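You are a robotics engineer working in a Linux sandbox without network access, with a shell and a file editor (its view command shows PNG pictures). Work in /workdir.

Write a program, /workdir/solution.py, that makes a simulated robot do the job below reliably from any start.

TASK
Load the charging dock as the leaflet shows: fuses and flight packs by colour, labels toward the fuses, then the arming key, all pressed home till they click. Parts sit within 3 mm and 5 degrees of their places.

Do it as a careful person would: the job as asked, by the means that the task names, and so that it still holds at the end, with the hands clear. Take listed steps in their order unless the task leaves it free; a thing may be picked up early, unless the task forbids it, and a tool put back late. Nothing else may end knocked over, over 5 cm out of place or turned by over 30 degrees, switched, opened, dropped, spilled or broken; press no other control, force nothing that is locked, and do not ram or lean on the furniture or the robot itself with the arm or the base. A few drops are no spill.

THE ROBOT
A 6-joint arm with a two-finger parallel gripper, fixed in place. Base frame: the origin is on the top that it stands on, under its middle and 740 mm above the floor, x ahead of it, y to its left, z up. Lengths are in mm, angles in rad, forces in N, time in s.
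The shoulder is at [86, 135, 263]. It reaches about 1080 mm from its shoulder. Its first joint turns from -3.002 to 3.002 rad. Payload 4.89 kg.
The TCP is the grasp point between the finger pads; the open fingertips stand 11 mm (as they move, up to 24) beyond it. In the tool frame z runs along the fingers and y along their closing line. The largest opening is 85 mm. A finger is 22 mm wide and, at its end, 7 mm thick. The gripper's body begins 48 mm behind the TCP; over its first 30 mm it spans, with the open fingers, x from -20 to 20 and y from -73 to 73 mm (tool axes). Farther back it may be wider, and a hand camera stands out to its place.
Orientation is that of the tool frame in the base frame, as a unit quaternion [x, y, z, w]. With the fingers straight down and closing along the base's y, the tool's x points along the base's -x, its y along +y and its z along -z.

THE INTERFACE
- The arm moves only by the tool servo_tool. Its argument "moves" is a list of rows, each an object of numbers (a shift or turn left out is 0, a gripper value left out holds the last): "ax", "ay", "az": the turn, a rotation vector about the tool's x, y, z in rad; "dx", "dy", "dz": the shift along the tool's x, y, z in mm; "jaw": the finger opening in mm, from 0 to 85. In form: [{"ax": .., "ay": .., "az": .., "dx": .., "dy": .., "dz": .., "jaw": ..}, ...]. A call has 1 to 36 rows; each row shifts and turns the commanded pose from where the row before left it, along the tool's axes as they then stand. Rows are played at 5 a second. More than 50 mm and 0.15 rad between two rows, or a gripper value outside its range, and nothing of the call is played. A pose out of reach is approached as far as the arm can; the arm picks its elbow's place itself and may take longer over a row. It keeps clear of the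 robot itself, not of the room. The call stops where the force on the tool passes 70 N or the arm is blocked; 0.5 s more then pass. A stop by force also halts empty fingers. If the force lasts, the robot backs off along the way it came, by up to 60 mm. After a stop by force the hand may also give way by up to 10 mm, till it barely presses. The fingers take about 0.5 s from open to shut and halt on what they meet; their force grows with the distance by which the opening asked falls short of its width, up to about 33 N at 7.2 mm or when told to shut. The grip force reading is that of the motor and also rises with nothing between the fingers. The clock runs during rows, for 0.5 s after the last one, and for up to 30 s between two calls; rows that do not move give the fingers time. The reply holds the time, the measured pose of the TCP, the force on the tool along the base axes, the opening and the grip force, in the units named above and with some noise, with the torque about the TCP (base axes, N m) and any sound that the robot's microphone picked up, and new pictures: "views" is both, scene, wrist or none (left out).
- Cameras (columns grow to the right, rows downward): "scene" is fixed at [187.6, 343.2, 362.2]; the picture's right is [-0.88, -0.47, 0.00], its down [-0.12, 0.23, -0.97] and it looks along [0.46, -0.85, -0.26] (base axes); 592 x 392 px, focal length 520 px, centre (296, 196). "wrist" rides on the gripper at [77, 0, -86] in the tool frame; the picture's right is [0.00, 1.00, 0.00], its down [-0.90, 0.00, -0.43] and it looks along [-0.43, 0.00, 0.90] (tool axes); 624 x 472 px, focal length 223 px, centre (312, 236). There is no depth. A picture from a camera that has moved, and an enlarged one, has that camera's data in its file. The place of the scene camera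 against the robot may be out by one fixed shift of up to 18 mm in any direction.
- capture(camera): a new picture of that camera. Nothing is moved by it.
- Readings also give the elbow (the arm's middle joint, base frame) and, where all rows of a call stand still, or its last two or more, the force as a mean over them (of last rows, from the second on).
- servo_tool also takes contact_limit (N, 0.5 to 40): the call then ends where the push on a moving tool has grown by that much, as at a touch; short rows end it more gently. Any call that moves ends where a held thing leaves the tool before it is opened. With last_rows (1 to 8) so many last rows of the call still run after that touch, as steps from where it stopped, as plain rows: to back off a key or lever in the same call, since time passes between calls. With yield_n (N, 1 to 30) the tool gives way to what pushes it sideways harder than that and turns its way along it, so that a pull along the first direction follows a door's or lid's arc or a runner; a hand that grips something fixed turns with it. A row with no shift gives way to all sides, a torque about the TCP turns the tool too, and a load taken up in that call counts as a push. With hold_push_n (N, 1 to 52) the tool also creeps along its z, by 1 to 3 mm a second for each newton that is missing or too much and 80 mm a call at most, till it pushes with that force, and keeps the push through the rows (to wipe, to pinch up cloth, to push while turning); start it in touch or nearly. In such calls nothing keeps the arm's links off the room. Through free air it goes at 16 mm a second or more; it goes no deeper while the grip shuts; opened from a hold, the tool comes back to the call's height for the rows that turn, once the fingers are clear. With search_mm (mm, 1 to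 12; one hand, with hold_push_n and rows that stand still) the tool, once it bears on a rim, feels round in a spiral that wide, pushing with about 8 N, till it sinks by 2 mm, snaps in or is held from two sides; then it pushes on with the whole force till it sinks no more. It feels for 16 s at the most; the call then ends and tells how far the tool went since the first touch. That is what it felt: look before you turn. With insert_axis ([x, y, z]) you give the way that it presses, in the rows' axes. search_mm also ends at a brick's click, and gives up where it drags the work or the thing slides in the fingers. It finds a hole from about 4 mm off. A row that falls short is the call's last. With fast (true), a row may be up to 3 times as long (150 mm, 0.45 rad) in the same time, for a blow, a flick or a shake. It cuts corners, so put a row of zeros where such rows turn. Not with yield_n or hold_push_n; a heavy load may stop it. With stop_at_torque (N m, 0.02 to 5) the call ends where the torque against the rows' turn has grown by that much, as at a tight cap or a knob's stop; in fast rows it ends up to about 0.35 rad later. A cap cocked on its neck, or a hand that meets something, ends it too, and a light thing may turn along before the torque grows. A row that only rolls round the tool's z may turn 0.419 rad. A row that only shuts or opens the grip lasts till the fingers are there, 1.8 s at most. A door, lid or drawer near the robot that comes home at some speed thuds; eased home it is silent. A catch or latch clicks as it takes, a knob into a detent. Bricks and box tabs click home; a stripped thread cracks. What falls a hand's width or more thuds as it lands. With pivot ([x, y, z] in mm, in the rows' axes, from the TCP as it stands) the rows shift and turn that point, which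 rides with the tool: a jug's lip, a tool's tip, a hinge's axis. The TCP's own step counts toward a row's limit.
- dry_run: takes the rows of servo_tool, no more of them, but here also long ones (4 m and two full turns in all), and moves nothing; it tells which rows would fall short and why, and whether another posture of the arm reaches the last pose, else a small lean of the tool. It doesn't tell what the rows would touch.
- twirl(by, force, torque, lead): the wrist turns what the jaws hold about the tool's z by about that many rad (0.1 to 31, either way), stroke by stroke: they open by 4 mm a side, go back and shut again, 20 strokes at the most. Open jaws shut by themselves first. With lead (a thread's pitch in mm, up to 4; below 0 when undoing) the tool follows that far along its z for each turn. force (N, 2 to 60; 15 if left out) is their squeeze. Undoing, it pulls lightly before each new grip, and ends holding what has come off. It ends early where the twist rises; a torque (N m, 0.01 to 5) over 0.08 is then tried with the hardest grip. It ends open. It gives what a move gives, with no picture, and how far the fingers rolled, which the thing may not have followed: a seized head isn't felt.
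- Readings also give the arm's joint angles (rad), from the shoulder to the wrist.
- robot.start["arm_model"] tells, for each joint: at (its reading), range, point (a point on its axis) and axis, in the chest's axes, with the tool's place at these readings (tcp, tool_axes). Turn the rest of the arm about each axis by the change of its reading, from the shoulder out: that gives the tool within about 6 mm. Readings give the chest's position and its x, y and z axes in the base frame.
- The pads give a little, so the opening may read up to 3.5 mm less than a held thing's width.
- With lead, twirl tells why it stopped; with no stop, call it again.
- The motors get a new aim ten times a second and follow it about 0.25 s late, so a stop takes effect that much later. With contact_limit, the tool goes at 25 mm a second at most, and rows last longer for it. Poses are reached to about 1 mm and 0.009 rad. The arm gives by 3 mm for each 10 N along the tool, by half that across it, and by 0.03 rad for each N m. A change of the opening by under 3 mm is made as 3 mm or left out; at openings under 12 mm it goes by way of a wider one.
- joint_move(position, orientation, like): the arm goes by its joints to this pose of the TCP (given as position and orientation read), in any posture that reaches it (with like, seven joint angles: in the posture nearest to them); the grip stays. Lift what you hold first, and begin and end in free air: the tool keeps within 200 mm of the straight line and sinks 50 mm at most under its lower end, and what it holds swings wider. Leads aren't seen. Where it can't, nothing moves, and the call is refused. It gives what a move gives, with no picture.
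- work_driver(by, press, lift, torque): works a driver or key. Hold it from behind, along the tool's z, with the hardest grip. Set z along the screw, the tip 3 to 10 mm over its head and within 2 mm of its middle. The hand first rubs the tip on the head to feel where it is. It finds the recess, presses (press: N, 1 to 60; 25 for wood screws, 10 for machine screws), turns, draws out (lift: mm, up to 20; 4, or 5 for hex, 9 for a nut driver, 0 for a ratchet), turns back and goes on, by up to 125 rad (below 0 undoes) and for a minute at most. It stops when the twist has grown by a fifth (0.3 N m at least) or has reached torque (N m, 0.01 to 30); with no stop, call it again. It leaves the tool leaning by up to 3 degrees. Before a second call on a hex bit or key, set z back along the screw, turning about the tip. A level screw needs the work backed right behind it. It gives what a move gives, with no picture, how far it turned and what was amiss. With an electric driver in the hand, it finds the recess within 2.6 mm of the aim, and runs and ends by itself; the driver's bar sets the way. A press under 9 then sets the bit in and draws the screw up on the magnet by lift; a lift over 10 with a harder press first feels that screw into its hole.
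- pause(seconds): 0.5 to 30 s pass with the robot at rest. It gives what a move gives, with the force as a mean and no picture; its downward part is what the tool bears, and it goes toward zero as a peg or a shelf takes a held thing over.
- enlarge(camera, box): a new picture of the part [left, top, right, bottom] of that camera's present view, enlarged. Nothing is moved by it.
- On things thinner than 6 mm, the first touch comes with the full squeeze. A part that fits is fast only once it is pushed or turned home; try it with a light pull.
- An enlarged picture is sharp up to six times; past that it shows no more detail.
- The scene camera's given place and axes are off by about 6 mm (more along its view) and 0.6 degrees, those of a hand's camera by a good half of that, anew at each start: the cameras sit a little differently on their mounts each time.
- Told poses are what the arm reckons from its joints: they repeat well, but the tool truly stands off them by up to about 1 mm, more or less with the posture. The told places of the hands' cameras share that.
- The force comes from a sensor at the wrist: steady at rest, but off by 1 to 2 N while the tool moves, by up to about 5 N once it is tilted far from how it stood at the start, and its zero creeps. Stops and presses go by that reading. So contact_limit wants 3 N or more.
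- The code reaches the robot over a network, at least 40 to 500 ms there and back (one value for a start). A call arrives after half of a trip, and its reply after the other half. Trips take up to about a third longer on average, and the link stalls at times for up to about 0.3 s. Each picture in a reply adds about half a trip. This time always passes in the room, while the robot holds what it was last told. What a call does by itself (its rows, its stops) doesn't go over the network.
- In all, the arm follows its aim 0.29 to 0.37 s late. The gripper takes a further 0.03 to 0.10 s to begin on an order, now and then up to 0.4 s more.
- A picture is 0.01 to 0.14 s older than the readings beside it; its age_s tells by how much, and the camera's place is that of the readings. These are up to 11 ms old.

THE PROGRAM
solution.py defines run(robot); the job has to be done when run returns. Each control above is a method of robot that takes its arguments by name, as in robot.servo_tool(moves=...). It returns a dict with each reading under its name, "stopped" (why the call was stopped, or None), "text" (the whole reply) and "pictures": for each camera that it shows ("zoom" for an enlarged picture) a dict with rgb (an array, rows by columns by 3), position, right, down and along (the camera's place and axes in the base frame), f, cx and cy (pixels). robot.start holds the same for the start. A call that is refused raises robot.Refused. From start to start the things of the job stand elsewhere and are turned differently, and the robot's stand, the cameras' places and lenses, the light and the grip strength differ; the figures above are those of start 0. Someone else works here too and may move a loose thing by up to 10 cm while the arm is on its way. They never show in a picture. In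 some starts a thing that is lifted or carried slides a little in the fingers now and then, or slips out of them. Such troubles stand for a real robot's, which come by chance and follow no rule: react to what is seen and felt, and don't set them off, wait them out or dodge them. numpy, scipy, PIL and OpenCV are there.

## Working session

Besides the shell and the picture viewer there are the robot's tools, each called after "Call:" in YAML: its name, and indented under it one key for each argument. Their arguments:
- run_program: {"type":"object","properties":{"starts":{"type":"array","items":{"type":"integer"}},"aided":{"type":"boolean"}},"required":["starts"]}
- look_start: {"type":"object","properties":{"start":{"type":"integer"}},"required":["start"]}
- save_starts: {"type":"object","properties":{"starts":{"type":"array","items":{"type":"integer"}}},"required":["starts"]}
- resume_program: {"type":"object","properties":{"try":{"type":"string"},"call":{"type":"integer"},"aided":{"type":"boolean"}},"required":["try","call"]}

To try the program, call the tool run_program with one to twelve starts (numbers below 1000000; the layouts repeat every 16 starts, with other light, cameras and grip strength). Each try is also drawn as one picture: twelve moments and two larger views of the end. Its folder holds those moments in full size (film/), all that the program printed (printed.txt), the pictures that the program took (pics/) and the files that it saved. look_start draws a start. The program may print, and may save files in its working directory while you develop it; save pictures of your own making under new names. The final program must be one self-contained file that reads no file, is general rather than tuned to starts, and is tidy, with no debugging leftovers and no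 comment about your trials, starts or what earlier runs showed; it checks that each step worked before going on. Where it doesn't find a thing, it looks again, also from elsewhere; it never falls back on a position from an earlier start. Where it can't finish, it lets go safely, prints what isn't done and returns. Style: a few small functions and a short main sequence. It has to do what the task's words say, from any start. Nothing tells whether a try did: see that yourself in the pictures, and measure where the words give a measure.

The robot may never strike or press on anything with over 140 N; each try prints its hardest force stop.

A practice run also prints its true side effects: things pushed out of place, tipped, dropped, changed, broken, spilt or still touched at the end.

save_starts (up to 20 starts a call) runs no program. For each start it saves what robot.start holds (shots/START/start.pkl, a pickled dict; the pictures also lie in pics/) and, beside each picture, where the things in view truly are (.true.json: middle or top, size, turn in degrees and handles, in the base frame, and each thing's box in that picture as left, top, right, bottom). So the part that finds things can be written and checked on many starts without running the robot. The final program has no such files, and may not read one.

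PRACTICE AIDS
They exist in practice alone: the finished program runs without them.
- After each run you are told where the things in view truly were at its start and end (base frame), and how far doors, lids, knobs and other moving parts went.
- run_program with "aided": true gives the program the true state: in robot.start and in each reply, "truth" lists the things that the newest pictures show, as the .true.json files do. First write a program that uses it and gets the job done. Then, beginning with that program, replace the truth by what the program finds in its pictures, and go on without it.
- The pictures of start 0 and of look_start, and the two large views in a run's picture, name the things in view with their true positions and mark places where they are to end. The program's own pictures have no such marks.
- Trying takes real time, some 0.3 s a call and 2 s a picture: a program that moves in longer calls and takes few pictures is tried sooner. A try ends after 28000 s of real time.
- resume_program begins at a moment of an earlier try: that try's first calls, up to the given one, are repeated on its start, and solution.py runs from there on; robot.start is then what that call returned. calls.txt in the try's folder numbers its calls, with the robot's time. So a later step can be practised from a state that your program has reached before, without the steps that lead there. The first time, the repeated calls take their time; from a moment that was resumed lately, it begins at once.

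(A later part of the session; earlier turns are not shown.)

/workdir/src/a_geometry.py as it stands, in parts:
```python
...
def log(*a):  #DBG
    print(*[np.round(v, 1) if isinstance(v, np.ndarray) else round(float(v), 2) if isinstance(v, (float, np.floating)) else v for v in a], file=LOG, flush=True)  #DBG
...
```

Call:
run_program:
  starts: [66,67,68,77,70,73,71,78,64,65,54,57]
  aided: true

```text
start 66: the program ran to its end; ended at 1933 s after 1042 calls; force stops 0; side effects: none; picture: runs/018_start66/film.png
truly, at the start (base frame, mm): charging dock middle [682.0, -217.0, 22.0], turned -172.0 degrees; blue fuse middle [595.0, -106.0, 3.0], turned -98.0 degrees; blue flight pack middle [936.0, -230.0, 29.0], turned -168.0 degrees; red fuse middle [624.0, -8.0, 11.0], turned -81.0 degrees; red flight pack middle [734.0, -103.0, 29.0], turned 41.0 degrees; yellow fuse middle [542.0, 56.0, 10.0], turned 167.0 degrees; yellow flight pack middle [893.0, 7.0, 29.0], turned 157.0 degrees; red fuse middle [543.0, -99.0, 3.0], turned 154.0 degrees; red flight pack middle [812.0, 30.0, 29.0], turned -136.0 degrees; blue fuse middle [672.0, 81.0, 3.0], turned -16.0 degrees; blue flight pack middle [704.0, 35.0, 29.0], turned 6.0 degrees; yellow fuse middle [692.0, -105.0, 3.0], turned 98.0 degrees; yellow flight pack middle [739.0, -18.0, 29.0], turned 126.0 degrees; arming key middle [518.0, -158.0, 21.0], turned -18.0 degrees; folded teal t-shirt middle [383.0, -85.0, 31.0], turned -179.0 degrees; folded teal t-shirt middle [376.0, -89.0, 10.0], turned 179.0 degrees
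truly, at the end (base frame, mm): charging dock middle [681.0, -216.0, 22.0], turned -172.0 degrees; blue fuse middle [782.0, -171.0, 47.0], turned 8.0 degrees; blue flight pack middle [646.0, -247.0, 51.0], turned -172.0 degrees; red fuse middle [675.0, -185.0, 46.0], turned 8.0 degrees; red flight pack middle [682.0, -243.0, 51.0], turned -172.0 degrees; yellow fuse middle [602.0, -195.0, 46.0], turned -173.0 degrees; yellow flight pack middle [718.0, -238.0, 51.0], turned -172.0 degrees; red fuse middle [746.0, -176.0, 46.0], turned 8.0 degrees; red flight pack middle [753.0, -233.0, 51.0], turned -173.0 degrees; blue fuse middle [639.0, -190.0, 46.0], turned 8.0 degrees; blue flight pack middle [789.0, -228.0, 51.0], turned -172.0 degrees; yellow fuse middle [710.0, -180.0, 47.0], turned 9.0 degrees; yellow flight pack middle [610.0, -252.0, 51.0], turned -173.0 degrees; arming key middle [574.0, -257.0, 43.0], turned 7.0 degrees; folded teal t-shirt middle [385.0, -85.0, 31.0], turned -179.0 degrees; dock leaflet middle [712.0, -428.0, 133.0], turned -175.0 degrees
Trying again for the red fuse of channel 4: something is under the fingers.
Trying again for the yellow fuse of channel 6: the fingers did not close on the yellow fuse as they should (0.0 mm).
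Trying again for the blue pack of channel 5: no blue pack can be taken.
The dock is loaded.

start 67: the program ran to its end; ended at 1881 s after 1094 calls; force stops 0; side effects: none; picture: runs/018_start67/film.png
truly, at the start (base frame, mm): charging dock middle [1017.0, -187.0, -38.0], turned -99.0 degrees; blue fuse middle [855.0, -286.0, -49.0], turned -34.0 degrees; blue flight pack middle [950.0, 27.0, -31.0], turned -119.0 degrees; red fuse middle [743.0, -274.0, -57.0], turned 178.0 degrees; red flight pack middle [837.0, -171.0, -31.0], turned -11.0 degrees; yellow fuse middle [793.0, -348.0, -42.0], turned -172.0 degrees; yellow flight pack middle [728.0, -2.0, -31.0], turned 70.0 degrees; red fuse middle [842.0, -338.0, -49.0], turned -10.0 degrees; red flight pack middle [835.0, -100.0, -31.0], turned -106.0 degrees; blue fuse middle [724.0, -396.0, -57.0], turned -61.0 degrees; blue flight pack middle [733.0, -198.0, -31.0], turned 50.0 degrees; yellow fuse middle [900.0, -137.0, -57.0], turned 42.0 degrees; yellow flight pack middle [908.0, -19.0, -31.0], turned 92.0 degrees; arming key middle [967.0, -352.0, -39.0], turned -37.0 degrees
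truly, at the end (base frame, mm): charging dock middle [1014.0, -187.0, -38.0], turned -100.0 degrees; blue fuse middle [1002.0, -78.0, -13.0], turned 80.0 degrees; blue flight pack middle [1059.0, -88.0, -9.0], turned -100.0 degrees; red fuse middle [982.0, -184.0, -13.0], turned 79.0 degrees; red flight pack middle [1040.0, -195.0, -9.0], turned -100.0 degrees; yellow fuse middle [989.0, -149.0, -13.0], turned -101.0 degrees; yellow flight pack middle [1027.0, -265.0, -9.0], turned -101.0 degrees; red fuse middle [995.0, -113.0, -13.0], turned 81.0 degrees; red flight pack middle [1052.0, -124.0, -9.0], turned -100.0 degrees; blue fuse middle [976.0, -220.0, -13.0], turned 81.0 degrees; blue flight pack middle [1033.0, -230.0, -9.0], turned -100.0 degrees; yellow fuse middle [970.0, -255.0, -13.0], turned 79.0 degrees; yellow flight pack middle [1046.0, -159.0, -9.0], turned -101.0 degrees; arming key middle [1020.0, -302.0, -17.0], turned -100.0 degrees; dock leaflet middle [1258.0, -220.0, 73.0], turned -95.0 degrees; folded teal t-shirt middle [885.0, -517.0, -29.0], turned -89.0 degrees
Trying again for the red fuse of channel 4: the fingers did not close on the red fuse as they should (12.7 mm).
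Trying again for the arming key: the key did not go into its opening.
The dock is loaded.

start 68: the program ran to its end; ended at 1101 s after 585 calls; force stops 0; side effects: none; picture: runs/018_start68/film.png
truly, at the start (base frame, mm): charging dock middle [821.0, -142.0, 22.0], turned -164.0 degrees; blue fuse middle [633.0, 34.0, 11.0], turned -3.0 degrees; blue flight pack middle [954.0, 7.0, 29.0], turned -99.0 degrees; red fuse middle [696.0, 39.0, 11.0], turned -106.0 degrees; red flight pack middle [815.0, -3.0, 29.0], turned -156.0 degrees; yellow fuse middle [602.0, 49.0, 11.0], turned 156.0 degrees; yellow flight pack middle [877.0, 115.0, 29.0], turned -74.0 degrees; red fuse middle [615.0, -45.0, 3.0], turned 109.0 degrees; red flight pack middle [827.0, 72.0, 29.0], turned -94.0 degrees; blue fuse middle [645.0, 70.0, 19.0], turned 180.0 degrees; blue flight pack middle [778.0, 92.0, 29.0], turned -139.0 degrees; yellow fuse middle [683.0, -5.0, 11.0], turned 153.0 degrees; yellow flight pack middle [891.0, 9.0, 29.0], turned -128.0 degrees; arming key middle [619.0, -106.0, 21.0], turned -48.0 degrees; folded teal t-shirt middle [433.0, -35.0, 31.0], turned -179.0 degrees; folded teal t-shirt middle [426.0, -39.0, 10.0], turned 179.0 degrees
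truly, at the end (base frame, mm): charging dock middle [745.0, -178.0, 22.0], turned -164.0 degrees; blue fuse middle [699.0, -158.0, 47.0], turned 16.0 degrees; blue flight pack middle [715.0, -214.0, 51.0], turned -164.0 degrees; red fuse middle [734.0, -148.0, 47.0], turned 16.0 degrees; red flight pack middle [819.0, -183.0, 51.0], turned -164.0 degrees; yellow fuse middle [665.0, -168.0, 47.0], turned 17.0 degrees; yellow flight pack middle [681.0, -224.0, 52.0], turned -164.0 degrees; red fuse middle [803.0, -128.0, 47.0], turned 16.0 degrees; red flight pack middle [750.0, -204.0, 51.0], turned -164.0 degrees; blue fuse middle [837.0, -118.0, 46.0], turned -164.0 degrees; blue flight pack middle [853.0, -173.0, 51.0], turned -164.0 degrees; yellow fuse middle [768.0, -138.0, 47.0], turned 16.0 degrees; yellow flight pack middle [784.0, -194.0, 51.0], turned -164.0 degrees; arming key middle [645.0, -234.0, 43.0], turned 16.0 degrees; dock leaflet middle [699.0, -393.0, 133.0], turned 170.0 degrees; folded teal t-shirt middle [432.0, -35.0, 31.0], turned -179.0 degrees
The dock is loaded.

start 77: the program ran to its end; ended at 999 s after 590 calls; force stops 0; side effects: none; picture: runs/018_start77/film.png
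truly, at the start (base frame, mm): charging dock middle [694.0, -123.0, 22.0], turned -174.0 degrees; blue fuse middle [550.0, -7.0, 3.0], turned 157.0 degrees; blue flight pack middle [765.0, 89.0, 29.0], turned 22.0 degrees; red fuse middle [709.0, 158.0, 3.0], turned 57.0 degrees; red flight pack middle [687.0, 0.0, 29.0], turned -32.0 degrees; yellow fuse middle [540.0, 120.0, 19.0], turned 180.0 degrees; yellow flight pack middle [928.0, 91.0, 29.0], turned 11.0 degrees; red fuse middle [559.0, 90.0, 11.0], turned 166.0 degrees; red flight pack middle [786.0, 147.0, 29.0], turned 176.0 degrees; blue fuse middle [586.0, 175.0, 3.0], turned -148.0 degrees; blue flight pack middle [847.0, 90.0, 29.0], turned 43.0 degrees; yellow fuse middle [739.0, 11.0, 3.0], turned -48.0 degrees; yellow flight pack middle [854.0, 30.0, 29.0], turned -42.0 degrees; arming key middle [525.0, -66.0, 21.0], turned -124.0 degrees
truly, at the end (base frame, mm): charging dock middle [694.0, -123.0, 22.0], turned -174.0 degrees; blue fuse middle [795.0, -80.0, 47.0], turned 6.0 degrees; blue flight pack middle [658.0, -153.0, 51.0], turned -174.0 degrees; red fuse middle [759.0, -84.0, 47.0], turned 6.0 degrees; red flight pack middle [693.0, -149.0, 51.0], turned -174.0 degrees; yellow fuse middle [723.0, -87.0, 47.0], turned -174.0 degrees; yellow flight pack middle [729.0, -145.0, 51.0], turned -174.0 degrees; red fuse middle [687.0, -91.0, 46.0], turned 6.0 degrees; red flight pack middle [765.0, -141.0, 51.0], turned -174.0 degrees; blue fuse middle [652.0, -95.0, 47.0], turned 6.0 degrees; blue flight pack middle [801.0, -138.0, 51.0], turned -174.0 degrees; yellow fuse middle [616.0, -99.0, 46.0], turned 6.0 degrees; yellow flight pack middle [622.0, -156.0, 51.0], turned -174.0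 degrees; arming key middle [585.0, -160.0, 43.0], turned -174.0 degrees; folded teal t-shirt middle [383.0, 15.0, 31.0], turned -179.0 degrees; folded teal t-shirt middle [376.0, 11.0, 10.0], turned 179.0 degrees
The dock is loaded.

start 70: the program ran to its end; ended at 1158 s after 683 calls; force stops 0; side effects: none; picture: runs/018_start70/film.png
truly, at the start (base frame, mm): charging dock middle [780.0, -175.0, 22.0], turned -2.0 degrees; blue fuse middle [617.0, 10.0, 11.0], turned 9.0 degrees; blue flight pack middle [934.0, -1.0, 29.0], turned -157.0 degrees; red fuse middle [744.0, 62.0, 3.0], turned -94.0 degrees; red flight pack middle [721.0, 1.0, 29.0], turned -15.0 degrees; yellow fuse middle [527.0, 70.0, 3.0], turned 123.0 degrees; yellow flight pack middle [878.0, 3.0, 29.0], turned 76.0 degrees; red fuse middle [583.0, -125.0, 3.0], turned 75.0 degrees; red flight pack middle [887.0, 87.0, 29.0], turned 136.0 degrees; blue fuse middle [676.0, 78.0, 3.0], turned -151.0 degrees; blue flight pack middle [809.0, 19.0, 29.0], turned -134.0 degrees; yellow fuse middle [628.0, -32.0, 11.0], turned 57.0 degrees; yellow flight pack middle [768.0, -74.0, 29.0], turned -124.0 degrees; arming key middle [498.0, -261.0, 21.0], turned -132.0 degrees; folded teal t-shirt middle [383.0, -85.0, 31.0], turned -179.0 degrees; folded teal t-shirt middle [376.0, -89.0, 10.0], turned 179.0 degrees
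truly, at the end (base frame, mm): charging dock middle [780.0, -175.0, 22.0], turned -2.0 degrees; blue fuse middle [674.0, -204.0, 47.0], turned -1.0 degrees; blue flight pack middle [820.0, -151.0, 51.0], turned -2.0 degrees; red fuse middle [782.0, -207.0, 46.0], turned -1.0 degrees; red flight pack middle [712.0, -147.0, 51.0], turned -2.0 degrees; yellow fuse middle [746.0, -206.0, 46.0], turned -1.0 degrees; yellow flight pack middle [856.0, -152.0, 51.0], turned -2.0 degrees; red fuse middle [710.0, -205.0, 46.0], turned 0.0 degrees; red flight pack middle [784.0, -149.0, 51.0], turned -2.0 degrees; blue fuse middle [818.0, -209.0, 46.0], turned -1.0 degrees; blue flight pack middle [676.0, -146.0, 51.0], turned -1.0 degrees; yellow fuse middle [854.0, -210.0, 46.0], turned -2.0 degrees; yellow flight pack middle [748.0, -148.0, 51.0], turned -2.0 degrees; arming key middle [893.0, -153.0, 43.0], turned 179.0 degrees; dock leaflet middle [697.0, -417.0, 133.0], turned 171.0 degrees; folded teal t-shirt middle [383.0, -85.0, 31.0], turned -179.0 degrees
The dock is loaded.

start 73: the program ran to its end; ended at 1358 s after 653 calls; force stops 0; side effects: none; picture: runs/018_start73/film.png
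truly, at the start (base frame, mm): charging dock middle [1000.0, -130.0, -38.0], turned 93.0 degrees; blue fuse middle [814.0, -261.0, -49.0], turned -50.0 degrees; blue flight pack middle [811.0, 5.0, -31.0], turned 84.0 degrees; red fuse middle [734.0, -188.0, -57.0], turned -102.0 degrees; red flight pack middle [837.0, -180.0, -31.0], turned -138.0 degrees; yellow fuse middle [798.0, -381.0, -49.0], turned 8.0 degrees; yellow flight pack middle [774.0, 56.0, -31.0], turned 92.0 degrees; red fuse middle [840.0, -360.0, -41.0], turned -90.0 degrees; red flight pack middle [747.0, -128.0, -31.0], turned 13.0 degrees; blue fuse middle [757.0, -295.0, -49.0], turned 175.0 degrees; blue flight pack middle [830.0, -51.0, -31.0], turned -68.0 degrees; yellow fuse middle [840.0, -250.0, -41.0], turned -90.0 degrees; yellow flight pack middle [860.0, -115.0, -31.0], turned 59.0 degrees; arming key middle [987.0, -298.0, -39.0], turned -28.0 degrees
truly, at the end (base frame, mm): charging dock middle [1000.0, -130.0, -38.0], turned 93.0 degrees; blue fuse middle [1037.0, -233.0, -13.0], turned 93.0 degrees; blue flight pack middle [979.0, -236.0, -9.0], turned 93.0 degrees; red fuse middle [1032.0, -126.0, -13.0], turned 92.0 degrees; red flight pack middle [974.0, -128.0, -9.0], turned 93.0 degrees; yellow fuse middle [1029.0, -53.0, -14.0], turned 92.0 degrees; yellow flight pack middle [976.0, -164.0, -9.0], turned 92.0 degrees; red fuse middle [1035.0, -197.0, -13.0], turned -87.0 degrees; red flight pack middle [977.0, -200.0, -9.0], turned 93.0 degrees; blue fuse middle [1030.0, -89.0, -14.0], turned 92.0 degrees; blue flight pack middle [972.0, -92.0, -9.0], turned 93.0 degrees; yellow fuse middle [1034.0, -161.0, -14.0], turned -87.0 degrees; yellow flight pack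 middle [971.0, -56.0, -9.0], turned 93.0 degrees; arming key middle [969.0, -19.0, -17.0], turned -87.0 degrees; dock leaflet middle [1233.0, -184.0, 73.0], turned -97.0 degrees; folded teal t-shirt middle [885.0, -517.0, -29.0], turned -89.0 degrees
The dock is loaded.

start 71: the program ran to its end; ended at 2533 s after 1229 calls; force stops 0; side effects: none; picture: runs/018_start71/film.png
truly, at the start (base frame, mm): charging dock middle [1009.0, -201.0, -38.0], turned -77.0 degrees; blue fuse middle [880.0, -264.0, -57.0], turned 10.0 degrees; blue flight pack middle [929.0, -18.0, -31.0], turned 51.0 degrees; red fuse middle [799.0, -219.0, -54.0], turned -177.0 degrees; red flight pack middle [818.0, -88.0, -31.0], turned -11.0 degrees; yellow fuse middle [795.0, -331.0, -49.0], turned -114.0 degrees; yellow flight pack middle [761.0, -6.0, -31.0], turned -69.0 degrees; red fuse middle [891.0, -356.0, -57.0], turned 111.0 degrees; red flight pack middle [815.0, -174.0, -31.0], turned 27.0 degrees; blue fuse middle [839.0, -331.0, -49.0], turned -153.0 degrees; blue flight pack middle [755.0, -162.0, -31.0], turned 127.0 degrees; yellow flight pack middle [878.0, -78.0, -31.0], turned 4.0 degrees; arming key middle [1003.0, -370.0, -39.0], turned 175.0 degrees; duster middle [239.0, 20.0, 4.0], its own corners [[164.0, -74.0, 1.0], [333.0, -63.0, 1.0], [320.0, 116.0, 1.0], [157.0, 103.0, 1.0]], 95% lying open
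truly, at the end (base frame, mm): charging dock middle [1007.0, -201.0, -38.0], turned -77.0 degrees; blue fuse middle [984.0, -246.0, -14.0], turned 103.0 degrees; blue flight pack middle [1041.0, -233.0, -9.0], turned -77.0 degrees; red fuse middle [976.0, -211.0, -13.0], turned 102.0 degrees; red flight pack middle [1017.0, -128.0, -9.0], turned -77.0 degrees; yellow fuse middle [992.0, -281.0, -14.0], turned 103.0 degrees; yellow flight pack middle [1025.0, -163.0, -9.0], turned -77.0 degrees; red fuse middle [961.0, -141.0, -13.0], turned 103.0 degrees; red flight pack middle [1033.0, -198.0, -9.0], turned -77.0 degrees; blue fuse middle [953.0, -106.0, -13.0], turned -78.0 degrees; blue flight pack middle [1009.0, -93.0, -9.0], turned -77.0 degrees; yellow fuse middle [968.0, -175.0, -13.0], turned 103.0 degrees; yellow flight pack middle [1049.0, -268.0, -9.0], turned -77.0 degrees; arming key middle [1057.0, -304.0, -16.0], turned 103.0 degrees; folded teal t-shirt middle [885.0, -517.0, -29.0], turned -89.0 degrees; folded teal t-shirt middle [889.0, -524.0, -50.0], turned -91.0 degrees
Trying again for the red pack of channel 4: the part slid in the fingers.
Trying again for the arming key: the fingers cannot get at the part's top.
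Trying again for the arming key: the green key is not where it was.
Trying again for the arming key: the fingers cannot get at the part's top.
Trying again for the arming key: the fingers cannot get at the part's top.
Trying again for the arming key: the fingers cannot get at the part's top.
Trying again for the arming key: the fingers cannot get at the part's top.
Trying again for the arming key: the fingers cannot get at the part's top.
Stopped, as the fingers cannot get at the part's top. Not home: the arming key.

start 78: the program ran to its end; ended at 1489 s after 942 calls; force stops 0; side effects: none; picture: runs/018_start78/film.png
truly, at the start (base frame, mm): charging dock middle [986.0, -175.0, -38.0], turned -88.0 degrees; blue fuse middle [813.0, -283.0, -49.0], turned 0.0 degrees; blue flight pack middle [886.0, -185.0, -31.0], turned 140.0 degrees; red fuse middle [748.0, -205.0, -57.0], turned -120.0 degrees; red flight pack middle [827.0, -164.0, -31.0], turned -49.0 degrees; yellow fuse middle [713.0, -438.0, -57.0], turned -63.0 degrees; yellow flight pack middle [886.0, 27.0, -31.0], turned 143.0 degrees; red fuse middle [796.0, -344.0, -49.0], turned -80.0 degrees; red flight pack middle [799.0, -33.0, -31.0], turned -48.0 degrees; blue fuse middle [780.0, -305.0, -41.0], turned -90.0 degrees; blue flight pack middle [844.0, -83.0, -31.0], turned -24.0 degrees; yellow fuse middle [881.0, -292.0, -57.0], turned -7.0 degrees; yellow flight pack middle [968.0, -3.0, -31.0], turned -19.0 degrees; arming key middle [925.0, -375.0, -39.0], turned 84.0 degrees
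truly, at the end (base frame, mm): charging dock middle [986.0, -175.0, -38.0], turned -88.0 degrees; blue fuse middle [813.0, -283.0, -49.0], turned 0.0 degrees; blue flight pack middle [886.0, -185.0, -31.0], turned 140.0 degrees; red fuse middle [972.0, -106.0, -21.0], turned 92.0 degrees; red flight pack middle [827.0, -164.0, -31.0], turned -49.0 degrees; yellow fuse middle [953.0, -143.0, -14.0], turned 93.0 degrees; yellow flight pack middle [886.0, 27.0, -31.0], turned 143.0 degrees; red fuse middle [952.0, -108.0, -14.0], turned -87.0 degrees; red flight pack middle [799.0, -33.0, -31.0], turned -48.0 degrees; blue fuse middle [951.0, -72.0, -13.0], turned -87.0 degrees; blue flight pack middle [844.0, -83.0, -31.0], turned -24.0 degrees; yellow fuse middle [881.0, -292.0, -57.0], turned -7.0 degrees; yellow flight pack middle [968.0, -3.0, -31.0], turned -19.0 degrees; arming key middle [925.0, -375.0, -39.0], turned 84.0 degrees; folded teal t-shirt middle [885.0, -517.0, -29.0], turned -89.0 degrees; folded teal t-shirt middle [889.0, -524.0, -50.0], turned -91.0 degrees
Trying again for the red fuse of channel 2: it did not click.
Trying again for the red fuse of channel 2: it did not click.
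Trying again for the red fuse of channel 2: the red fuse is not where it was.
Trying again for the red fuse of channel 4: no red fuse can be taken.
Trying again for the red fuse of channel 4: no red fuse can be taken.
Trying again for the red fuse of channel 4: no red fuse can be taken.
Trying again for the red fuse of channel 4: no red fuse can be taken.
Trying again for the red fuse of channel 4: no red fuse can be taken.
Stopped, as no red fuse can be taken. Not home: the red fuse of channel 4, the blue fuse of channel 5, the yellow fuse of channel 6, the blue pack of channel 1, the red pack of channel 2, the yellow pack of channel 3, the red pack of channel 4, the blue pack of channel 5, the yellow pack of channel 6, the arming key.

start 64: the program ran to its end; ended at 1926 s after 914 calls; force stops 0; side effects: none; picture: runs/018_start64/film.png
truly, at the start (base frame, mm): charging dock middle [464.0, -521.0, 22.0], turned 142.0 degrees; blue fuse middle [330.0, -391.0, 3.0], turned -58.0 degrees; blue flight pack middle [616.0, -617.0, 29.0], turned 84.0 degrees; red fuse middle [581.0, -292.0, 6.0], turned -135.0 degrees; red flight pack middle [581.0, -374.0, 29.0], turned 80.0 degrees; yellow fuse middle [506.0, -200.0, 3.0], turned 135.0 degrees; yellow flight pack middle [726.0, -539.0, 29.0], turned -12.0 degrees; red fuse middle [425.0, -248.0, 11.0], turned 89.0 degrees; red flight pack middle [601.0, -430.0, 29.0], turned -170.0 degrees; blue fuse middle [552.0, -249.0, 3.0], turned 107.0 degrees; blue flight pack middle [604.0, -327.0, 29.0], turned -13.0 degrees; yellow fuse middle [511.0, -318.0, 11.0], turned 20.0 degrees; yellow flight pack middle [655.0, -500.0, 29.0], turned -146.0 degrees; arming key middle [392.0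, -322.0, 21.0], turned -152.0 degrees; folded teal t-shirt middle [281.0, -190.0, 31.0], turned 136.0 degrees; dock leaflet middle [252.0, -628.0, 133.0], turned 134.0 degrees
truly, at the end (base frame, mm): charging dock middle [464.0, -521.0, 22.0], turned 142.0 degrees; blue fuse middle [566.0, -561.0, 47.0], turned -37.0 degrees; blue flight pack middle [530.0, -607.0, 51.0], turned 142.0 degrees; red fuse middle [482.0, -494.0, 47.0], turned -38.0 degrees; red flight pack middle [502.0, -584.0, 51.0], turned 142.0 degrees; yellow fuse middle [510.0, -517.0, 47.0], turned -38.0 degrees; yellow flight pack middle [389.0, -495.0, 51.0], turned 142.0 degrees; red fuse middle [538.0, -539.0, 47.0], turned -38.0 degrees; red flight pack middle [446.0, -539.0, 51.0], turned 141.0 degrees; blue fuse middle [454.0, -472.0, 46.0], turned -38.0 degrees; blue flight pack middle [417.0, -517.0, 51.0], turned 142.0 degrees; yellow fuse middle [425.0, -449.0, 46.0], turned -37.0 degrees; yellow flight pack middle [474.0, -562.0, 51.0], turned 141.0 degrees; arming key middle [360.0, -472.0, 43.0], turned 142.0 degrees; dock leaflet middle [252.0, -628.0, 133.0], turned 134.0 degrees; folded teal t-shirt middle [281.0, -189.0, 31.0], turned 136.0 degrees
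Trying again for the red fuse of channel 2: the part slipped from the fingers.
Trying again for the blue pack of channel 1: the part slipped from the fingers.
Trying again for the arming key: the part slipped from the fingers.
The dock is loaded.

start 65: the program ran to its end; ended at 1199 s after 737 calls; force stops 0; side effects: none; picture: runs/018_start65/film.png
truly, at the start (base frame, mm): charging dock middle [557.0, -359.0, 22.0], turned 132.0 degrees; blue fuse middle [564.0, -190.0, 3.0], turned -97.0 degrees; blue flight pack middle [769.0, -337.0, 29.0], turned -62.0 degrees; red fuse middle [640.0, -171.0, 11.0], turned 169.0 degrees; red flight pack middle [667.0, -277.0, 29.0], turned 63.0 degrees; yellow fuse middle [585.0, 13.0, 3.0], turned -158.0 degrees; yellow flight pack middle [791.0, -410.0, 29.0], turned -84.0 degrees; red fuse middle [566.0, -127.0, 19.0], turned 135.0 degrees; red flight pack middle [707.0, -229.0, 29.0], turned -14.0 degrees; blue fuse middle [634.0, -76.0, 11.0], turned -65.0 degrees; blue flight pack middle [777.0, -231.0, 29.0], turned -114.0 degrees; yellow fuse middle [609.0, -262.0, 3.0], turned 114.0 degrees; yellow flight pack middle [708.0, -331.0, 29.0], turned -114.0 degrees; arming key middle [454.0, -230.0, 21.0], turned -157.0 degrees; folded teal t-shirt middle [423.0, -48.0, 31.0], turned 136.0 degrees; folded teal t-shirt middle [415.0, -46.0, 10.0], turned 134.0 degrees
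truly, at the end (base frame, mm): charging dock middle [557.0, -359.0, 22.0], turned 132.0 degrees; blue fuse middle [555.0, -309.0, 46.0], turned -49.0 degrees; blue flight pack middle [512.0, -348.0, 51.0], turned 132.0 degrees; red fuse middle [579.0, -336.0, 47.0], turned -48.0 degrees; red flight pack middle [584.0, -428.0, 51.0], turned 132.0 degrees; yellow fuse middle [603.0, -363.0, 46.0], turned -48.0 degrees; yellow flight pack middle [487.0, -321.0, 51.0], turned 132.0 degrees; red fuse middle [627.0, -390.0, 46.0], turned 132.0 degrees; red flight pack middle [536.0, -374.0, 51.0], turned 132.0 degrees; blue fuse middle [651.0, -416.0, 47.0], turned -49.0 degrees; blue flight pack middle [608.0, -455.0, 51.0], turned 132.0 degrees; yellow fuse middle [531.0, -282.0, 47.0], turned -48.0 degrees; yellow flight pack middle [560.0, -401.0, 51.0], turned 132.0 degrees; arming key middle [463.0, -293.0, 43.0], turned 132.0 degrees; dock leaflet middle [413.0, -539.0, 133.0], turned 134.0 degrees; folded teal t-shirt middle [423.0, -48.0, 31.0], turned 136.0 degrees
Trying again for the blue fuse of channel 5: something is in the way.
The dock is loaded.

start 54: the program ran to its end; ended at 1401 s after 721 calls; force stops 0; side effects: none; picture: runs/018_start54/film.png
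truly, at the start (base frame, mm): charging dock middle [780.0, -175.0, 22.0], turned -2.0 degrees; blue fuse middle [617.0, 10.0, 11.0], turned 9.0 degrees; blue flight pack middle [934.0, -1.0, 29.0], turned -157.0 degrees; red fuse middle [744.0, 62.0, 3.0], turned -94.0 degrees; red flight pack middle [721.0, 1.0, 29.0], turned -15.0 degrees; yellow fuse middle [527.0, 70.0, 3.0], turned 123.0 degrees; yellow flight pack middle [878.0, 3.0, 29.0], turned 76.0 degrees; red fuse middle [583.0, -125.0, 3.0], turned 75.0 degrees; red flight pack middle [887.0, 87.0, 29.0], turned 136.0 degrees; blue fuse middle [676.0, 78.0, 3.0], turned -151.0 degrees; blue flight pack middle [809.0, 19.0, 29.0], turned -134.0 degrees; yellow fuse middle [628.0, -32.0, 11.0], turned 57.0 degrees; yellow flight pack middle [768.0, -74.0, 29.0], turned -124.0 degrees; arming key middle [498.0, -261.0, 21.0], turned -132.0 degrees
truly, at the end (base frame, mm): charging dock middle [780.0, -175.0, 22.0], turned -2.0 degrees; blue fuse middle [673.0, -203.0, 47.0], turned -2.0 degrees; blue flight pack middle [820.0, -150.0, 51.0], turned -2.0 degrees; red fuse middle [781.0, -207.0, 46.0], turned -2.0 degrees; red flight pack middle [712.0, -147.0, 51.0], turned -2.0 degrees; yellow fuse middle [746.0, -206.0, 47.0], turned -2.0 degrees; yellow flight pack middle [747.0, -148.0, 51.0], turned -3.0 degrees; red fuse middle [709.0, -205.0, 47.0], turned -2.0 degrees; red flight pack middle [784.0, -149.0, 51.0], turned -2.0 degrees; blue fuse middle [818.0, -208.0, 46.0], turned 178.0 degrees; blue flight pack middle [676.0, -146.0, 51.0], turned -2.0 degrees; yellow fuse middle [853.0, -210.0, 46.0], turned -2.0 degrees; yellow flight pack middle [856.0, -152.0, 51.0], turned -2.0 degrees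; arming key middle [893.0, -153.0, 43.0], turned 178.0 degrees; dock leaflet middle [697.0, -417.0, 133.0], turned 171.0 degrees; folded teal t-shirt middle [383.0, -85.0, 31.0], turned -179.0 degrees
Trying again for the blue fuse of channel 5: the part slipped from the fingers.
The dock is loaded.

start 57: the program ran to its end; ended at 982 s after 562 calls; force stops 0; side effects: none; picture: runs/018_start57/film.png
truly, at the start (base frame, mm): charging dock middle [1000.0, -130.0, -38.0], turned 93.0 degrees; blue fuse middle [814.0, -261.0, -49.0], turned -50.0 degrees; blue flight pack middle [811.0, 5.0, -31.0], turned 84.0 degrees; red fuse middle [734.0, -188.0, -57.0], turned -102.0 degrees; red flight pack middle [837.0, -180.0, -31.0], turned -138.0 degrees; yellow fuse middle [798.0, -381.0, -49.0], turned 8.0 degrees; yellow flight pack middle [774.0, 56.0, -31.0], turned 92.0 degrees; red fuse middle [840.0, -360.0, -41.0], turned -90.0 degrees; red flight pack middle [747.0, -128.0, -31.0], turned 13.0 degrees; blue fuse middle [757.0, -295.0, -49.0], turned 175.0 degrees; blue flight pack middle [830.0, -51.0, -31.0], turned -68.0 degrees; yellow fuse middle [840.0, -250.0, -41.0], turned -90.0 degrees; yellow flight pack middle [860.0, -115.0, -31.0], turned 59.0 degrees; arming key middle [987.0, -298.0, -39.0], turned -28.0 degrees; spare clockwise propeller middle [274.0, 248.0, 7.0], turned -2.0 degrees; spare clockwise propeller middle [270.0, 292.0, 7.0], turned 4.0 degrees
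truly, at the end (base frame, mm): charging dock middle [998.0, -129.0, -38.0], turned 92.0 degrees; blue fuse middle [1033.0, -233.0, -14.0], turned 92.0 degrees; blue flight pack middle [811.0, 5.0, -31.0], turned 84.0 degrees; red fuse middle [1032.0, -198.0, -14.0], turned 92.0 degrees; red flight pack middle [837.0, -180.0, -31.0], turned -138.0 degrees; yellow fuse middle [798.0, -381.0, -49.0], turned 8.0 degrees; yellow flight pack middle [774.0, 56.0, -31.0], turned 92.0 degrees; red fuse middle [1123.0, -210.0, -57.0], turned 158.0 degrees; red flight pack middle [747.0, -128.0, -31.0], turned 13.0 degrees; blue fuse middle [757.0, -295.0, -49.0], turned 175.0 degrees; blue flight pack middle [830.0, -51.0, -31.0], turned -68.0 degrees; yellow fuse middle [1031.0, -161.0, -14.0], turned -88.0 degrees; yellow flight pack middle [860.0, -115.0, -31.0], turned 59.0 degrees; arming key middle [987.0, -298.0, -39.0], turned -28.0 degrees; dock leaflet middle [1233.0, -184.0, 73.0], turned -97.0 degrees; folded teal t-shirt middle [885.0, -517.0, -29.0], turned -89.0 degrees
Trying again for the red fuse of channel 2: it did not click.
Trying again for the red fuse of channel 2: the fingers did not close on the red fuse as they should (0.0 mm).
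Trying again for the red fuse of channel 4: no red fuse can be taken.
Trying again for the red fuse of channel 4: no red fuse can be taken.
Trying again for the red fuse of channel 4: no red fuse can be taken.
Trying again for the red fuse of channel 4: no red fuse can be taken.
Trying again for the red fuse of channel 4: no red fuse can be taken.
Trying again for the red fuse of channel 4: no red fuse can be taken.
Stopped, as no red fuse can be taken. Not home: the red fuse of channel 4, the blue fuse of channel 5, the yellow fuse of channel 6, the blue pack of channel 1, the red pack of channel 2, the yellow pack of channel 3, the red pack of channel 4, the blue pack of channel 5, the yellow pack of channel 6, the arming key.
```

```bash
cd /workdir/runs && n=$(grep -n "TROUBLE" 018_start78/log.txt | head -1 | cut -d: -f1) && sed -n "$((n-48)),$((n+1))p" 018_start78/log.txt | cut -c1-190
```

```text
      ease [-0.  -0.2 -2.3] [ 1.3  3.2 -0.2]
   seated True [-0.  -0.2 -2.3] 227.0
call 143 the red fuse of channel 2 <- fuse [ 745.8 -204.1  -58.2] [ 779.2 -193.4  -58.2] 8.29 18.9 [10. 10.]
   line up 48 0.07 [ 0.  -0.1  0.1] 0.55
   down [ 0.5  0.2 -0. ] False [-0.2  0.5  2.8]
   off centre -0.35
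   took 18.8 43.5 251.2
   set [-0.4  0.   0.2] True
   fit red fuse [ 779.2 -193.4  -58.2] fuse [ 779.2 -194.1    2.6] 0.22
   part red fuse [ 779.2 -194.1    2.6] moved [-0.1 -0.8  0.1] [-0.  1. -0.] yaw -14.87
call 171 the red fuse of channel 2 <- fuse [ 779.2 -194.1  -58.2] home 5.58 18.9 [55. 35.]
   line up 48 0.14 [0.1 0.2 0.1] 0.98
   down [-0.4 -0.7  0.1] True [0.3 1.5 1. ]
   off centre 0.03
   took 18.8 43.2 300.2
   dock 104 83 0.09 [-0.5  0.7 -0.1] 0.05 view [ -71.5 -163.7  109.1]
   in hand 0.8 truth [ 0.7  0.5 -0.1] 0.85 0.15
   probe 0 0
      press [ 0.2 -0.7  6.4] [-0.2  0.1  0.9]
      press [ 0.2 -0.5  6.1] [ 0.2 -4.5  4. ]
      press [ 0.2 -0.7  5.9] [ 1.  -3.2  5.8]
      press [ 0.4 -0.5  5.3] [ 0.7 -3.3  7.4]
      press [ 0.4 -0.2  5.1] [-0.5 -6.2  9.8]
      press [ 0.4 -0.3  4.9] [-1.1 -3.4 11.2]
      ease [ 0.1 -2.4  5.3] [1.5 5.9 2.4]
   probe 0 1
      press [0.2 1.3 6.8] [-0.5  0.   1. ]
      press [0.2 2.2 6.5] [ 0.  -2.   4.4]
      press [-0.3  3.6  2.3] [-0.2 -0.3  0.1]
      press [-0.1  3.8  0.7] [-0.5  0.   0.7]
      press [0.2 5.3 0.6] [ 0.  -2.7  5.3]
      press [0.2 5.4 0.5] [-1.  -3.1  7.4]
      press [ 0.5  5.7 -1. ] [-0.7 -2.4  7.9]
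      press [ 0.5  5.8 -1. ] [ 0.  -5.8 10.8]
      press [ 0.5  5.6 -1.1] [-0.5 -2.2 12. ]
      press [ 0.5  5.6 -1.2] [ 0.6 -4.8 15. ]
      press [ 0.5  5.5 -1.2] [-0.5 -3.9 16.8]
      press [ 0.5  5.5 -1.2] [-1.  -4.  18.9]
      press [ 0.5  5.5 -1.3] [ 0.3 -6.9 22.2]
      press [ 0.5  5.3 -1.4] [ 0.2 -2.3 21.6]
      press [ 0.8  5.1 -1.7] [ 0.9 -3.1 24.2]
      press [ 0.9  5.2 -1.7] [-1.2 -6.7 27.1]
      ease [-0.4 -2.3 -3.9] [-0.6  3.6  2.3]
   seated False [-0.4 -2.3 -3.9] 359.4
   on top
      press [ 0.2  0.1 -4.8] [ 0.4  0.4 -0.3]
   on top
      press [-0.1 -0.1 -5.5] [ 0.4 -0.  -0.2]
TROUBLE it did not click call 239
   dock 108 108 0.07 [0.1 0.  0.2] 0.02 view [  3.  -51.6 296.1]
```

```bash
cd /workdir/runs && n=$(grep -n "TROUBLE" 018_start57/log.txt | head -1 | cut -d: -f1) && sed -n "$((n-36)),$((n+1))p" 018_start57/log.txt | cut -c1-190
```

```text
      ease [ 0.3  1.8 -0.5] [-1.8 -7.3  2. ]
   seated True [ 0.3  1.8 -0.5] 306.6
call 179 the red fuse of channel 2 <- fuse [ 839.9 -360.3  -39.4] home 2.86 18.9 [20. 20.]
   line up 48 0.1 [-0.   0.1  0. ] 0.47
   down [-0.4 -0.1  0.1] False [-1.2 -1.4  0.5]
   off centre 0.21
   took 18.9 39.8 331.2
   dock 112 112 0.13 [ 0.2  0.5 -0.2] 0.48 view [-68.4  80.7 143.1]
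   in hand -0.4 truth [-0.6  0.3 -1.3] -0.41 -0.63
   probe 0 0
      press [0.1 0.  6.9] [0.  0.2 0.6]
      press [0.4 0.4 5.4] [-0.2  0.9  2.7]
      press [ 0.2 -0.1  4.9] [-0.3  5.   6.6]
      press [0.1 0.  4.4] [0.9 3.1 7.4]
      press [ 0.2 -0.1  3.1] [0.8 3.3 9.4]
      press [ 0.2 -1.   2.4] [-0.2  3.2 11.3]
      press [ 0.3 -1.8  1.6] [ 0.9  2.3 13. ]
      press [ 0.1 -2.5  1. ] [ 1.3  2.1 15.2]
      press [ 0.3 -3.2  0.1] [ 0.8  2.4 17.8]
      press [ 0.3 -3.6 -0.4] [ 1.   2.4 19.9]
      press [ 0.1 -4.4 -1.3] [ 0.4  0.4 22.4]
      press [ 0.2 -5.2 -2.8] [ 0.8  2.8 23.9]
      press [ 0.2 -5.6 -3.2] [ 1.4  4.5 27.3]
      press [ 0.3 -5.6 -3.3] [ 0.9  3.2 29.3]
      ease [ 0.4 -1.7 -1.9] [ -2.6 -11.8   6.3]
      ease [ 0.4 -1.9 -1.9] [-2.7 -8.2  5.3]
      ease [ 0.4 -2.  -1.8] [-1.9 -4.4  4.3]
   seated False [ 0.4 -2.  -1.8] 369.7
   on top
      press [-0.1  0.5  3.7] [-1.1  0.4  0.2]
      press [-1.4 -0.4  2.4] [ 0.3 -0.1  3.2]
      press [-1.3 -0.4 -1.8] [-0.6  0.1 -0.4]
      press [-2.3 -1.  -4.6] [-0.6  0.4 -0.3]
   on top
      press [-0.1  0.4 -4.4] [0.2 0.8 0.2]
      press [-1.2  0.7 -7.3] [0.2 0.8 0.1]
TROUBLE it did not click call 237
   dock 112 112 0.11 [-0.2  0.1  0.4] 0.13 view [  0.5 -54.6 299.4]
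```

```bash
cd /workdir && cat > dev/t29.py <<'EOF'
import re,sys,glob,numpy as np
def nums(s): return [float(x) for x in re.findall(r'-?\d+\.?\d*(?:e-?\d+)?',s)]
def parse(run):
    out=[];cur=None
    for l in open(run+'/log.txt'):
        if l.startswith('call'):
            cur=dict(run=run[-7:],kind=re.search(r'<- (\w+)',l)[1],lean=nums(l.split('[')[-1]),probes=[],top=[],hand=None,seated=None,heard=[]); 
            if ' home ' in l: out.append(cur)
        elif cur is None: continue
        elif 'in hand' in l: cur['hand']=nums(l)
        elif 'probe' in l: cur['probes'].append(dict(at=nums(l),rows=[],ease=[])); tgt=cur['probes'][-1]
        elif 'on top' in l: cur['top'].append(dict(rows=[],ease=[])); tgt=cur['top'][-1]
        elif ' press [' in l: tgt['rows'].append(nums(l))
        elif ' ease [' in l: tgt['ease'].append(nums(l))
        elif 'seated' in l: cur['seated']='True' in l; cur['end']=nums(l)
        elif 'heard' in l and cur['probes']: cur['heard'].append(l.split('heard')[1].split('servo')[0].strip())
    return [c for c in out if c['probes']]
if __name__=='__main__':
    kind=sys.argv[1]
    for pat in sys.argv[2:]:
        for run in sorted(glob.glob('/workdir/runs/'+pat)):
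            for c in parse(run):
                if c['kind']!=kind: continue
                print(c['run'][-2:],f"{c['lean'][1]:.0f}",c['seated'],len(c['top']),' | '.join(f"({p['at'][0]:.0f},{p['at'][1]:.0f}) "+' '.join(f"{r[2]:.1f}/{r[5]:.0f}" for r in p['rows'])+f" y{p['rows'][-1][1]:.1f}" for p in c['probes']))
EOF
python3 dev/t29.py fuse '018_start7[013]' '018_start67' '018_start57' '018_start78' '018_start64'| cut -c1-230
```

```text
70 35 True 0 (0,0) 7.7/0 7.2/3 6.7/6 5.9/8 5.5/10 4.4/11 3.9/14 0.8/11 y-0.6
70 45 False 1 (0,0) 6.8/1 6.3/3 5.8/6 5.6/8 5.1/10 4.1/11 3.9/11 2.8/15 1.8/17 1.7/21 1.7/21 1.6/25 1.5/28 1.5/30 y-4.4
70 35 True 0 (0,0) 6.0/1 5.6/4 4.7/7 4.3/10 4.2/10 3.5/13 3.2/16 2.9/18 -1.6/11 y-0.8
70 45 True 0 (0,0) 6.3/1 6.0/4 5.4/6 5.2/7 4.9/8 4.5/12 3.8/14 3.7/16 2.4/15 -0.5/12 y-1.2
70 40 True 0 (0,0) 6.1/1 5.9/4 5.5/6 5.2/7 4.0/9 3.9/10 3.5/12 2.6/15 -0.3/12 y-1.0
70 45 True 0 (0,0) 6.6/1 6.2/4 5.9/6 5.5/7 5.2/8 5.0/9 3.7/11 3.6/12 2.9/15 2.6/16 -0.3/13 y-1.3
71 35 True 0 (0,0) 6.5/2 5.9/5 5.8/7 5.6/9 4.9/10 3.7/12 3.3/13 2.7/15 -0.4/11 y0.4
71 35 True 0 (0,0) 8.3/1 8.3/4 6.8/4 6.4/6 6.1/7 5.6/8 5.3/10 4.2/11 3.7/14 3.7/14 0.1/10 y-0.4
71 35 True 0 (0,0) 7.2/1 6.8/5 6.8/5 6.0/8 5.6/10 4.8/10 4.4/12 4.1/13 3.6/15 0.0/12 y0.5
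71 35 True 0 (0,0) 6.9/0 6.4/3 6.2/5 6.0/7 5.3/8 4.4/8 3.9/11 3.6/13 3.2/14 -0.0/11 y0.0
71 35 True 0 (0,0) 7.3/1 7.0/3 6.4/8 6.2/7 5.7/9 4.5/11 4.2/12 3.9/13 3.6/14 3.1/15 0.0/12 y0.2
71 35 True 0 (0,0) 7.1/1 4.7/2 4.6/5 3.9/7 3.6/7 3.2/9 2.3/12 2.2/12 2.1/14 1.0/14 -2.4/11 y0.4
73 35 True 0 (0,0) 7.1/1 6.9/4 6.3/7 5.8/8 5.6/10 5.4/11 4.4/11 4.0/13 3.5/14 0.1/12 y-2.1
73 20 True 0 (0,0) 6.0/1 5.5/4 5.5/6 4.8/9 3.6/11 2.8/13 1.9/16 -1.3/13 y-2.0
73 20 True 0 (0,0) 6.5/2 6.0/5 5.5/8 5.0/10 4.2/12 4.0/14 2.5/15 -0.5/12 y-0.2
73 35 True 0 (0,0) 6.4/1 6.5/4 6.1/5 5.9/7 5.1/9 5.0/10 4.2/11 4.1/12 3.0/14 2.8/15 -0.3/12 y-0.5
73 35 True 0 (0,0) 7.1/1 6.8/6 6.3/6 6.1/9 5.6/10 4.5/10 4.0/12 3.6/14 0.2/11 y-2.1
73 35 True 0 (0,0) 7.0/1 7.0/4 6.5/4 6.1/8 5.6/8 4.7/9 4.5/10 3.9/12 3.6/13 3.2/14 0.1/11 y-0.8
67 40 True 0 (0,0) 5.9/1 5.6/3 5.3/5 5.2/4 4.8/7 4.4/9 3.5/10 3.2/10 2.4/12 1.9/13 1.3/15 -0.6/16 y2.8
67 35 False 1 (0,0) 6.1/1 5.7/4 5.7/6 5.1/7 4.8/9 3.6/10 3.3/12 1.9/14 0.9/15 0.0/16 -0.3/19 -0.3/22 -0.4/24 -0.4/24 -0.5/28 -0.5/30 y6.2
67 5 True 0 (0,0) 5.8/1 4.9/4 4.1/8 3.7/11 3.4/14 0.6/14 -3.0/13 y1.5
67 35 True 0 (0,0) 6.0/2 5.5/5 5.5/7 4.9/9 4.6/10 3.4/11 3.1/13 2.2/14 -1.4/12 y2.4
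67 35 False 2 (0,0) 6.6/1 6.5/4 6.0/5 5.6/7 5.4/8 4.0/10 4.0/11 3.3/11 1.5/14 0.8/16 -0.1/19 -0.2/22 -0.2/23 -0.2/25 -0.2/26 -0.3/30 y6.0
67 35 False 1 (0,0) 7.6/0 6.8/3 5.7/4 5.6/5 5.1/7 4.5/10 3.7/11 3.0/12 1.7/12 1.3/14 0.9/15 -0.0/19 -0.0/21 -0.0/23 -0.0/26 -0.1/25 y6.4
57 35 True 0 (0,0) 6.0/1 5.9/4 5.7/5 5.4/7 5.2/8 3.8/10 3.6/11 3.3/13 3.3/12 2.8/14 -0.7/12 y-0.0
57 20 False 2 (0,0) 6.9/1 5.4/3 4.9/7 4.4/7 3.1/9 2.4/11 1.6/13 1.0/15 0.1/18 -0.4/20 -1.3/22 -2.8/24 -3.2/27 -3.3/29 y-5.6
57 35 True 0 (0,0) 6.0/1 6.0/4 5.7/7 5.3/6 4.9/9 4.0/10 3.8/10 3.5/12 3.0/13 2.7/14 -0.8/13 y-0.2
57 20 True 0 (0,0) 6.9/1 6.0/3 5.3/8 4.6/9 3.2/10 2.7/13 2.0/14 -1.2/13 y-1.5
78 0 True 0 (0,0) 6.0/0 4.7/3 3.7/7 2.7/10 1.9/12 1.2/16 -2.5/17 y-0.1
78 35 False 2 (0,0) 6.4/1 6.1/4 5.9/6 5.3/7 5.1/10 4.9/11 y-0.3 | (0,1) 6.8/1 6.5/4 2.3/0 0.7/1 0.6/5 0.5/7 -1.0/8 -1.0/11 -1.1/12 -1.2/15 -1.2/17 -1.2/19 -1.3/22 -1.4/22 -1.7/24 -1.7/27 y5.2
78 45 False 2 (0,0) 11.5/1 11.4/5 11.3/8 11.2/10 11.1/12 y2.7 | (0,1) 11.4/-3 11.4/1 11.3/4 11.2/6 10.9/7 5.4/2 5.2/7 5.2/8 5.1/10 5.0/11 5.0/13 y8.4 | (0,-1) 4.7/1 3.0/2 0.1/1 -0.9/3 -1.0/6 -0.8/8 -0.8/10 -0.9/11 -1.0/13 -1.0/15 
78 40 True 0 (0,0) 7.4/1 6.9/3 6.4/6 6.0/7 5.8/8 5.7/9 5.5/11 4.8/12 4.7/14 3.3/14 0.3/11 y1.0
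78 45 True 0 (0,0) 6.4/0 6.0/3 5.8/6 5.6/5 5.0/9 4.8/9 4.7/11 4.6/13 3.9/12 3.8/14 2.5/14 -0.6/13 y0.7
64 35 True 0 (0,0) 6.3/1 5.9/4 5.1/8 4.8/10 4.2/11 4.1/14 3.8/15 3.8/18 -0.5/12 y0.6
64 40 True 0 (0,0) 6.7/1 6.3/4 6.2/6 5.7/8 5.4/10 4.8/11 4.7/15 4.4/16 -0.0/10 y0.1
64 35 True 0 (0,0) 8.8/0 7.5/3 6.6/6 6.0/9 5.3/10 5.2/11 4.9/15 4.4/17 0.6/13 y0.5
64 35 True 0 (0,0) 6.6/1 5.8/4 5.5/6 5.1/8 4.9/10 3.4/12 3.0/14 -0.2/10 y-0.2
64 35 True 0 (0,0) 6.6/1 6.0/4 5.7/7 5.2/9 4.5/13 4.3/14 4.1/17 -0.2/12 y0.2
64 35 True 0 (0,0) 6.3/1 5.8/4 5.3/7 4.8/9 4.0/10 3.7/13 3.6/16 -0.1/10 y0.4
```

```bash
cd /workdir/runs && ls 018_start57; sed -n 198,203p 018_start57/calls.txt | cut -c1-400; n=$(grep -n "TROUBLE" 018_start71/log.txt | sed -n 2p | cut -d: -f1) && sed -n "$((n-24)),$((n+1))p" 018_start71/log.txt | cut -c1-190
```

```text
calls.txt
dump.pkl.gz
film
film.png
log.txt
pics
printed.txt
solution.py
198 340.6 s servo_tool
199 341.6 s servo_tool
200 343.0 s servo_tool
201 346.2 s servo_tool
202 347.8 s servo_tool
203 349.2 s servo_tool
   took 10.3 44.0 1716.3
   dock 83 65 0.07 [ 0.4 -0.5 -0.2] 0.33 view [112.    7.7 203.1]
   in hand -1.0 truth [-0.8  0.5 -0.3] -0.07 -0.33
   probe 0 0
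      press [ 0.2 -0.4 13.1] [-0.3  0.4  0. ]
      press [ 0.4 -0.  13.5] [-1.8 -5.7  4.3]
      press [ 0.3 -0.1 13.4] [-0.8 -4.   5.2]
      press [-0.1 -0.6  9.4] [ 2.7 -0.6  0.3]
      press [ 0.1 -0.1  7.8] [ 1.9 -2.7  0.8]
      press [-0.  -0.1  6.7] [ 1.2 -0.6  0.1]
      press [0.3 0.7 4.8] [-0.1 -3.5  0.1]
      press [-0.   0.6  4.5] [ 1.2 -2.6  1.1]
      press [0.7 0.6 3.7] [-1.5 -5.2  2. ]
      press [0.1 0.8 1.9] [0.1 0.1 0.7]
      press [0.4 0.9 1.9] [-2.2 -6.6  3.8]
      press [0.2 0.7 1.8] [-0.8 -0.1  3.1]
      press [0.2 0.9 1.8] [-1.  -3.6  6.3]
      press [0.3 0.8 1.8] [-2.1 -5.   7.9]
      press [0.2 0.7 1.7] [-0.2 -2.6  8.9]
      press [0.4 0.8 1.7] [-2.3 -6.1 11.3]
      ease [-0.1 -0.4  1.7] [2.5 4.5 6.4]
      ease [ 0.1 -0.2  1.8] [0.4 1.6 5.1]
      ease [ 0.2 -0.3  1.8] [-0.2  3.   3.6]
   seated False [ 0.2 -0.3  1.8] 1771.7
TROUBLE the fingers cannot get at the part's top call 842
   dock 111 106 0.09 [ 0.3 -0.2 -0.4] 0.18 view [  0.8 -52.2 288.4]
```

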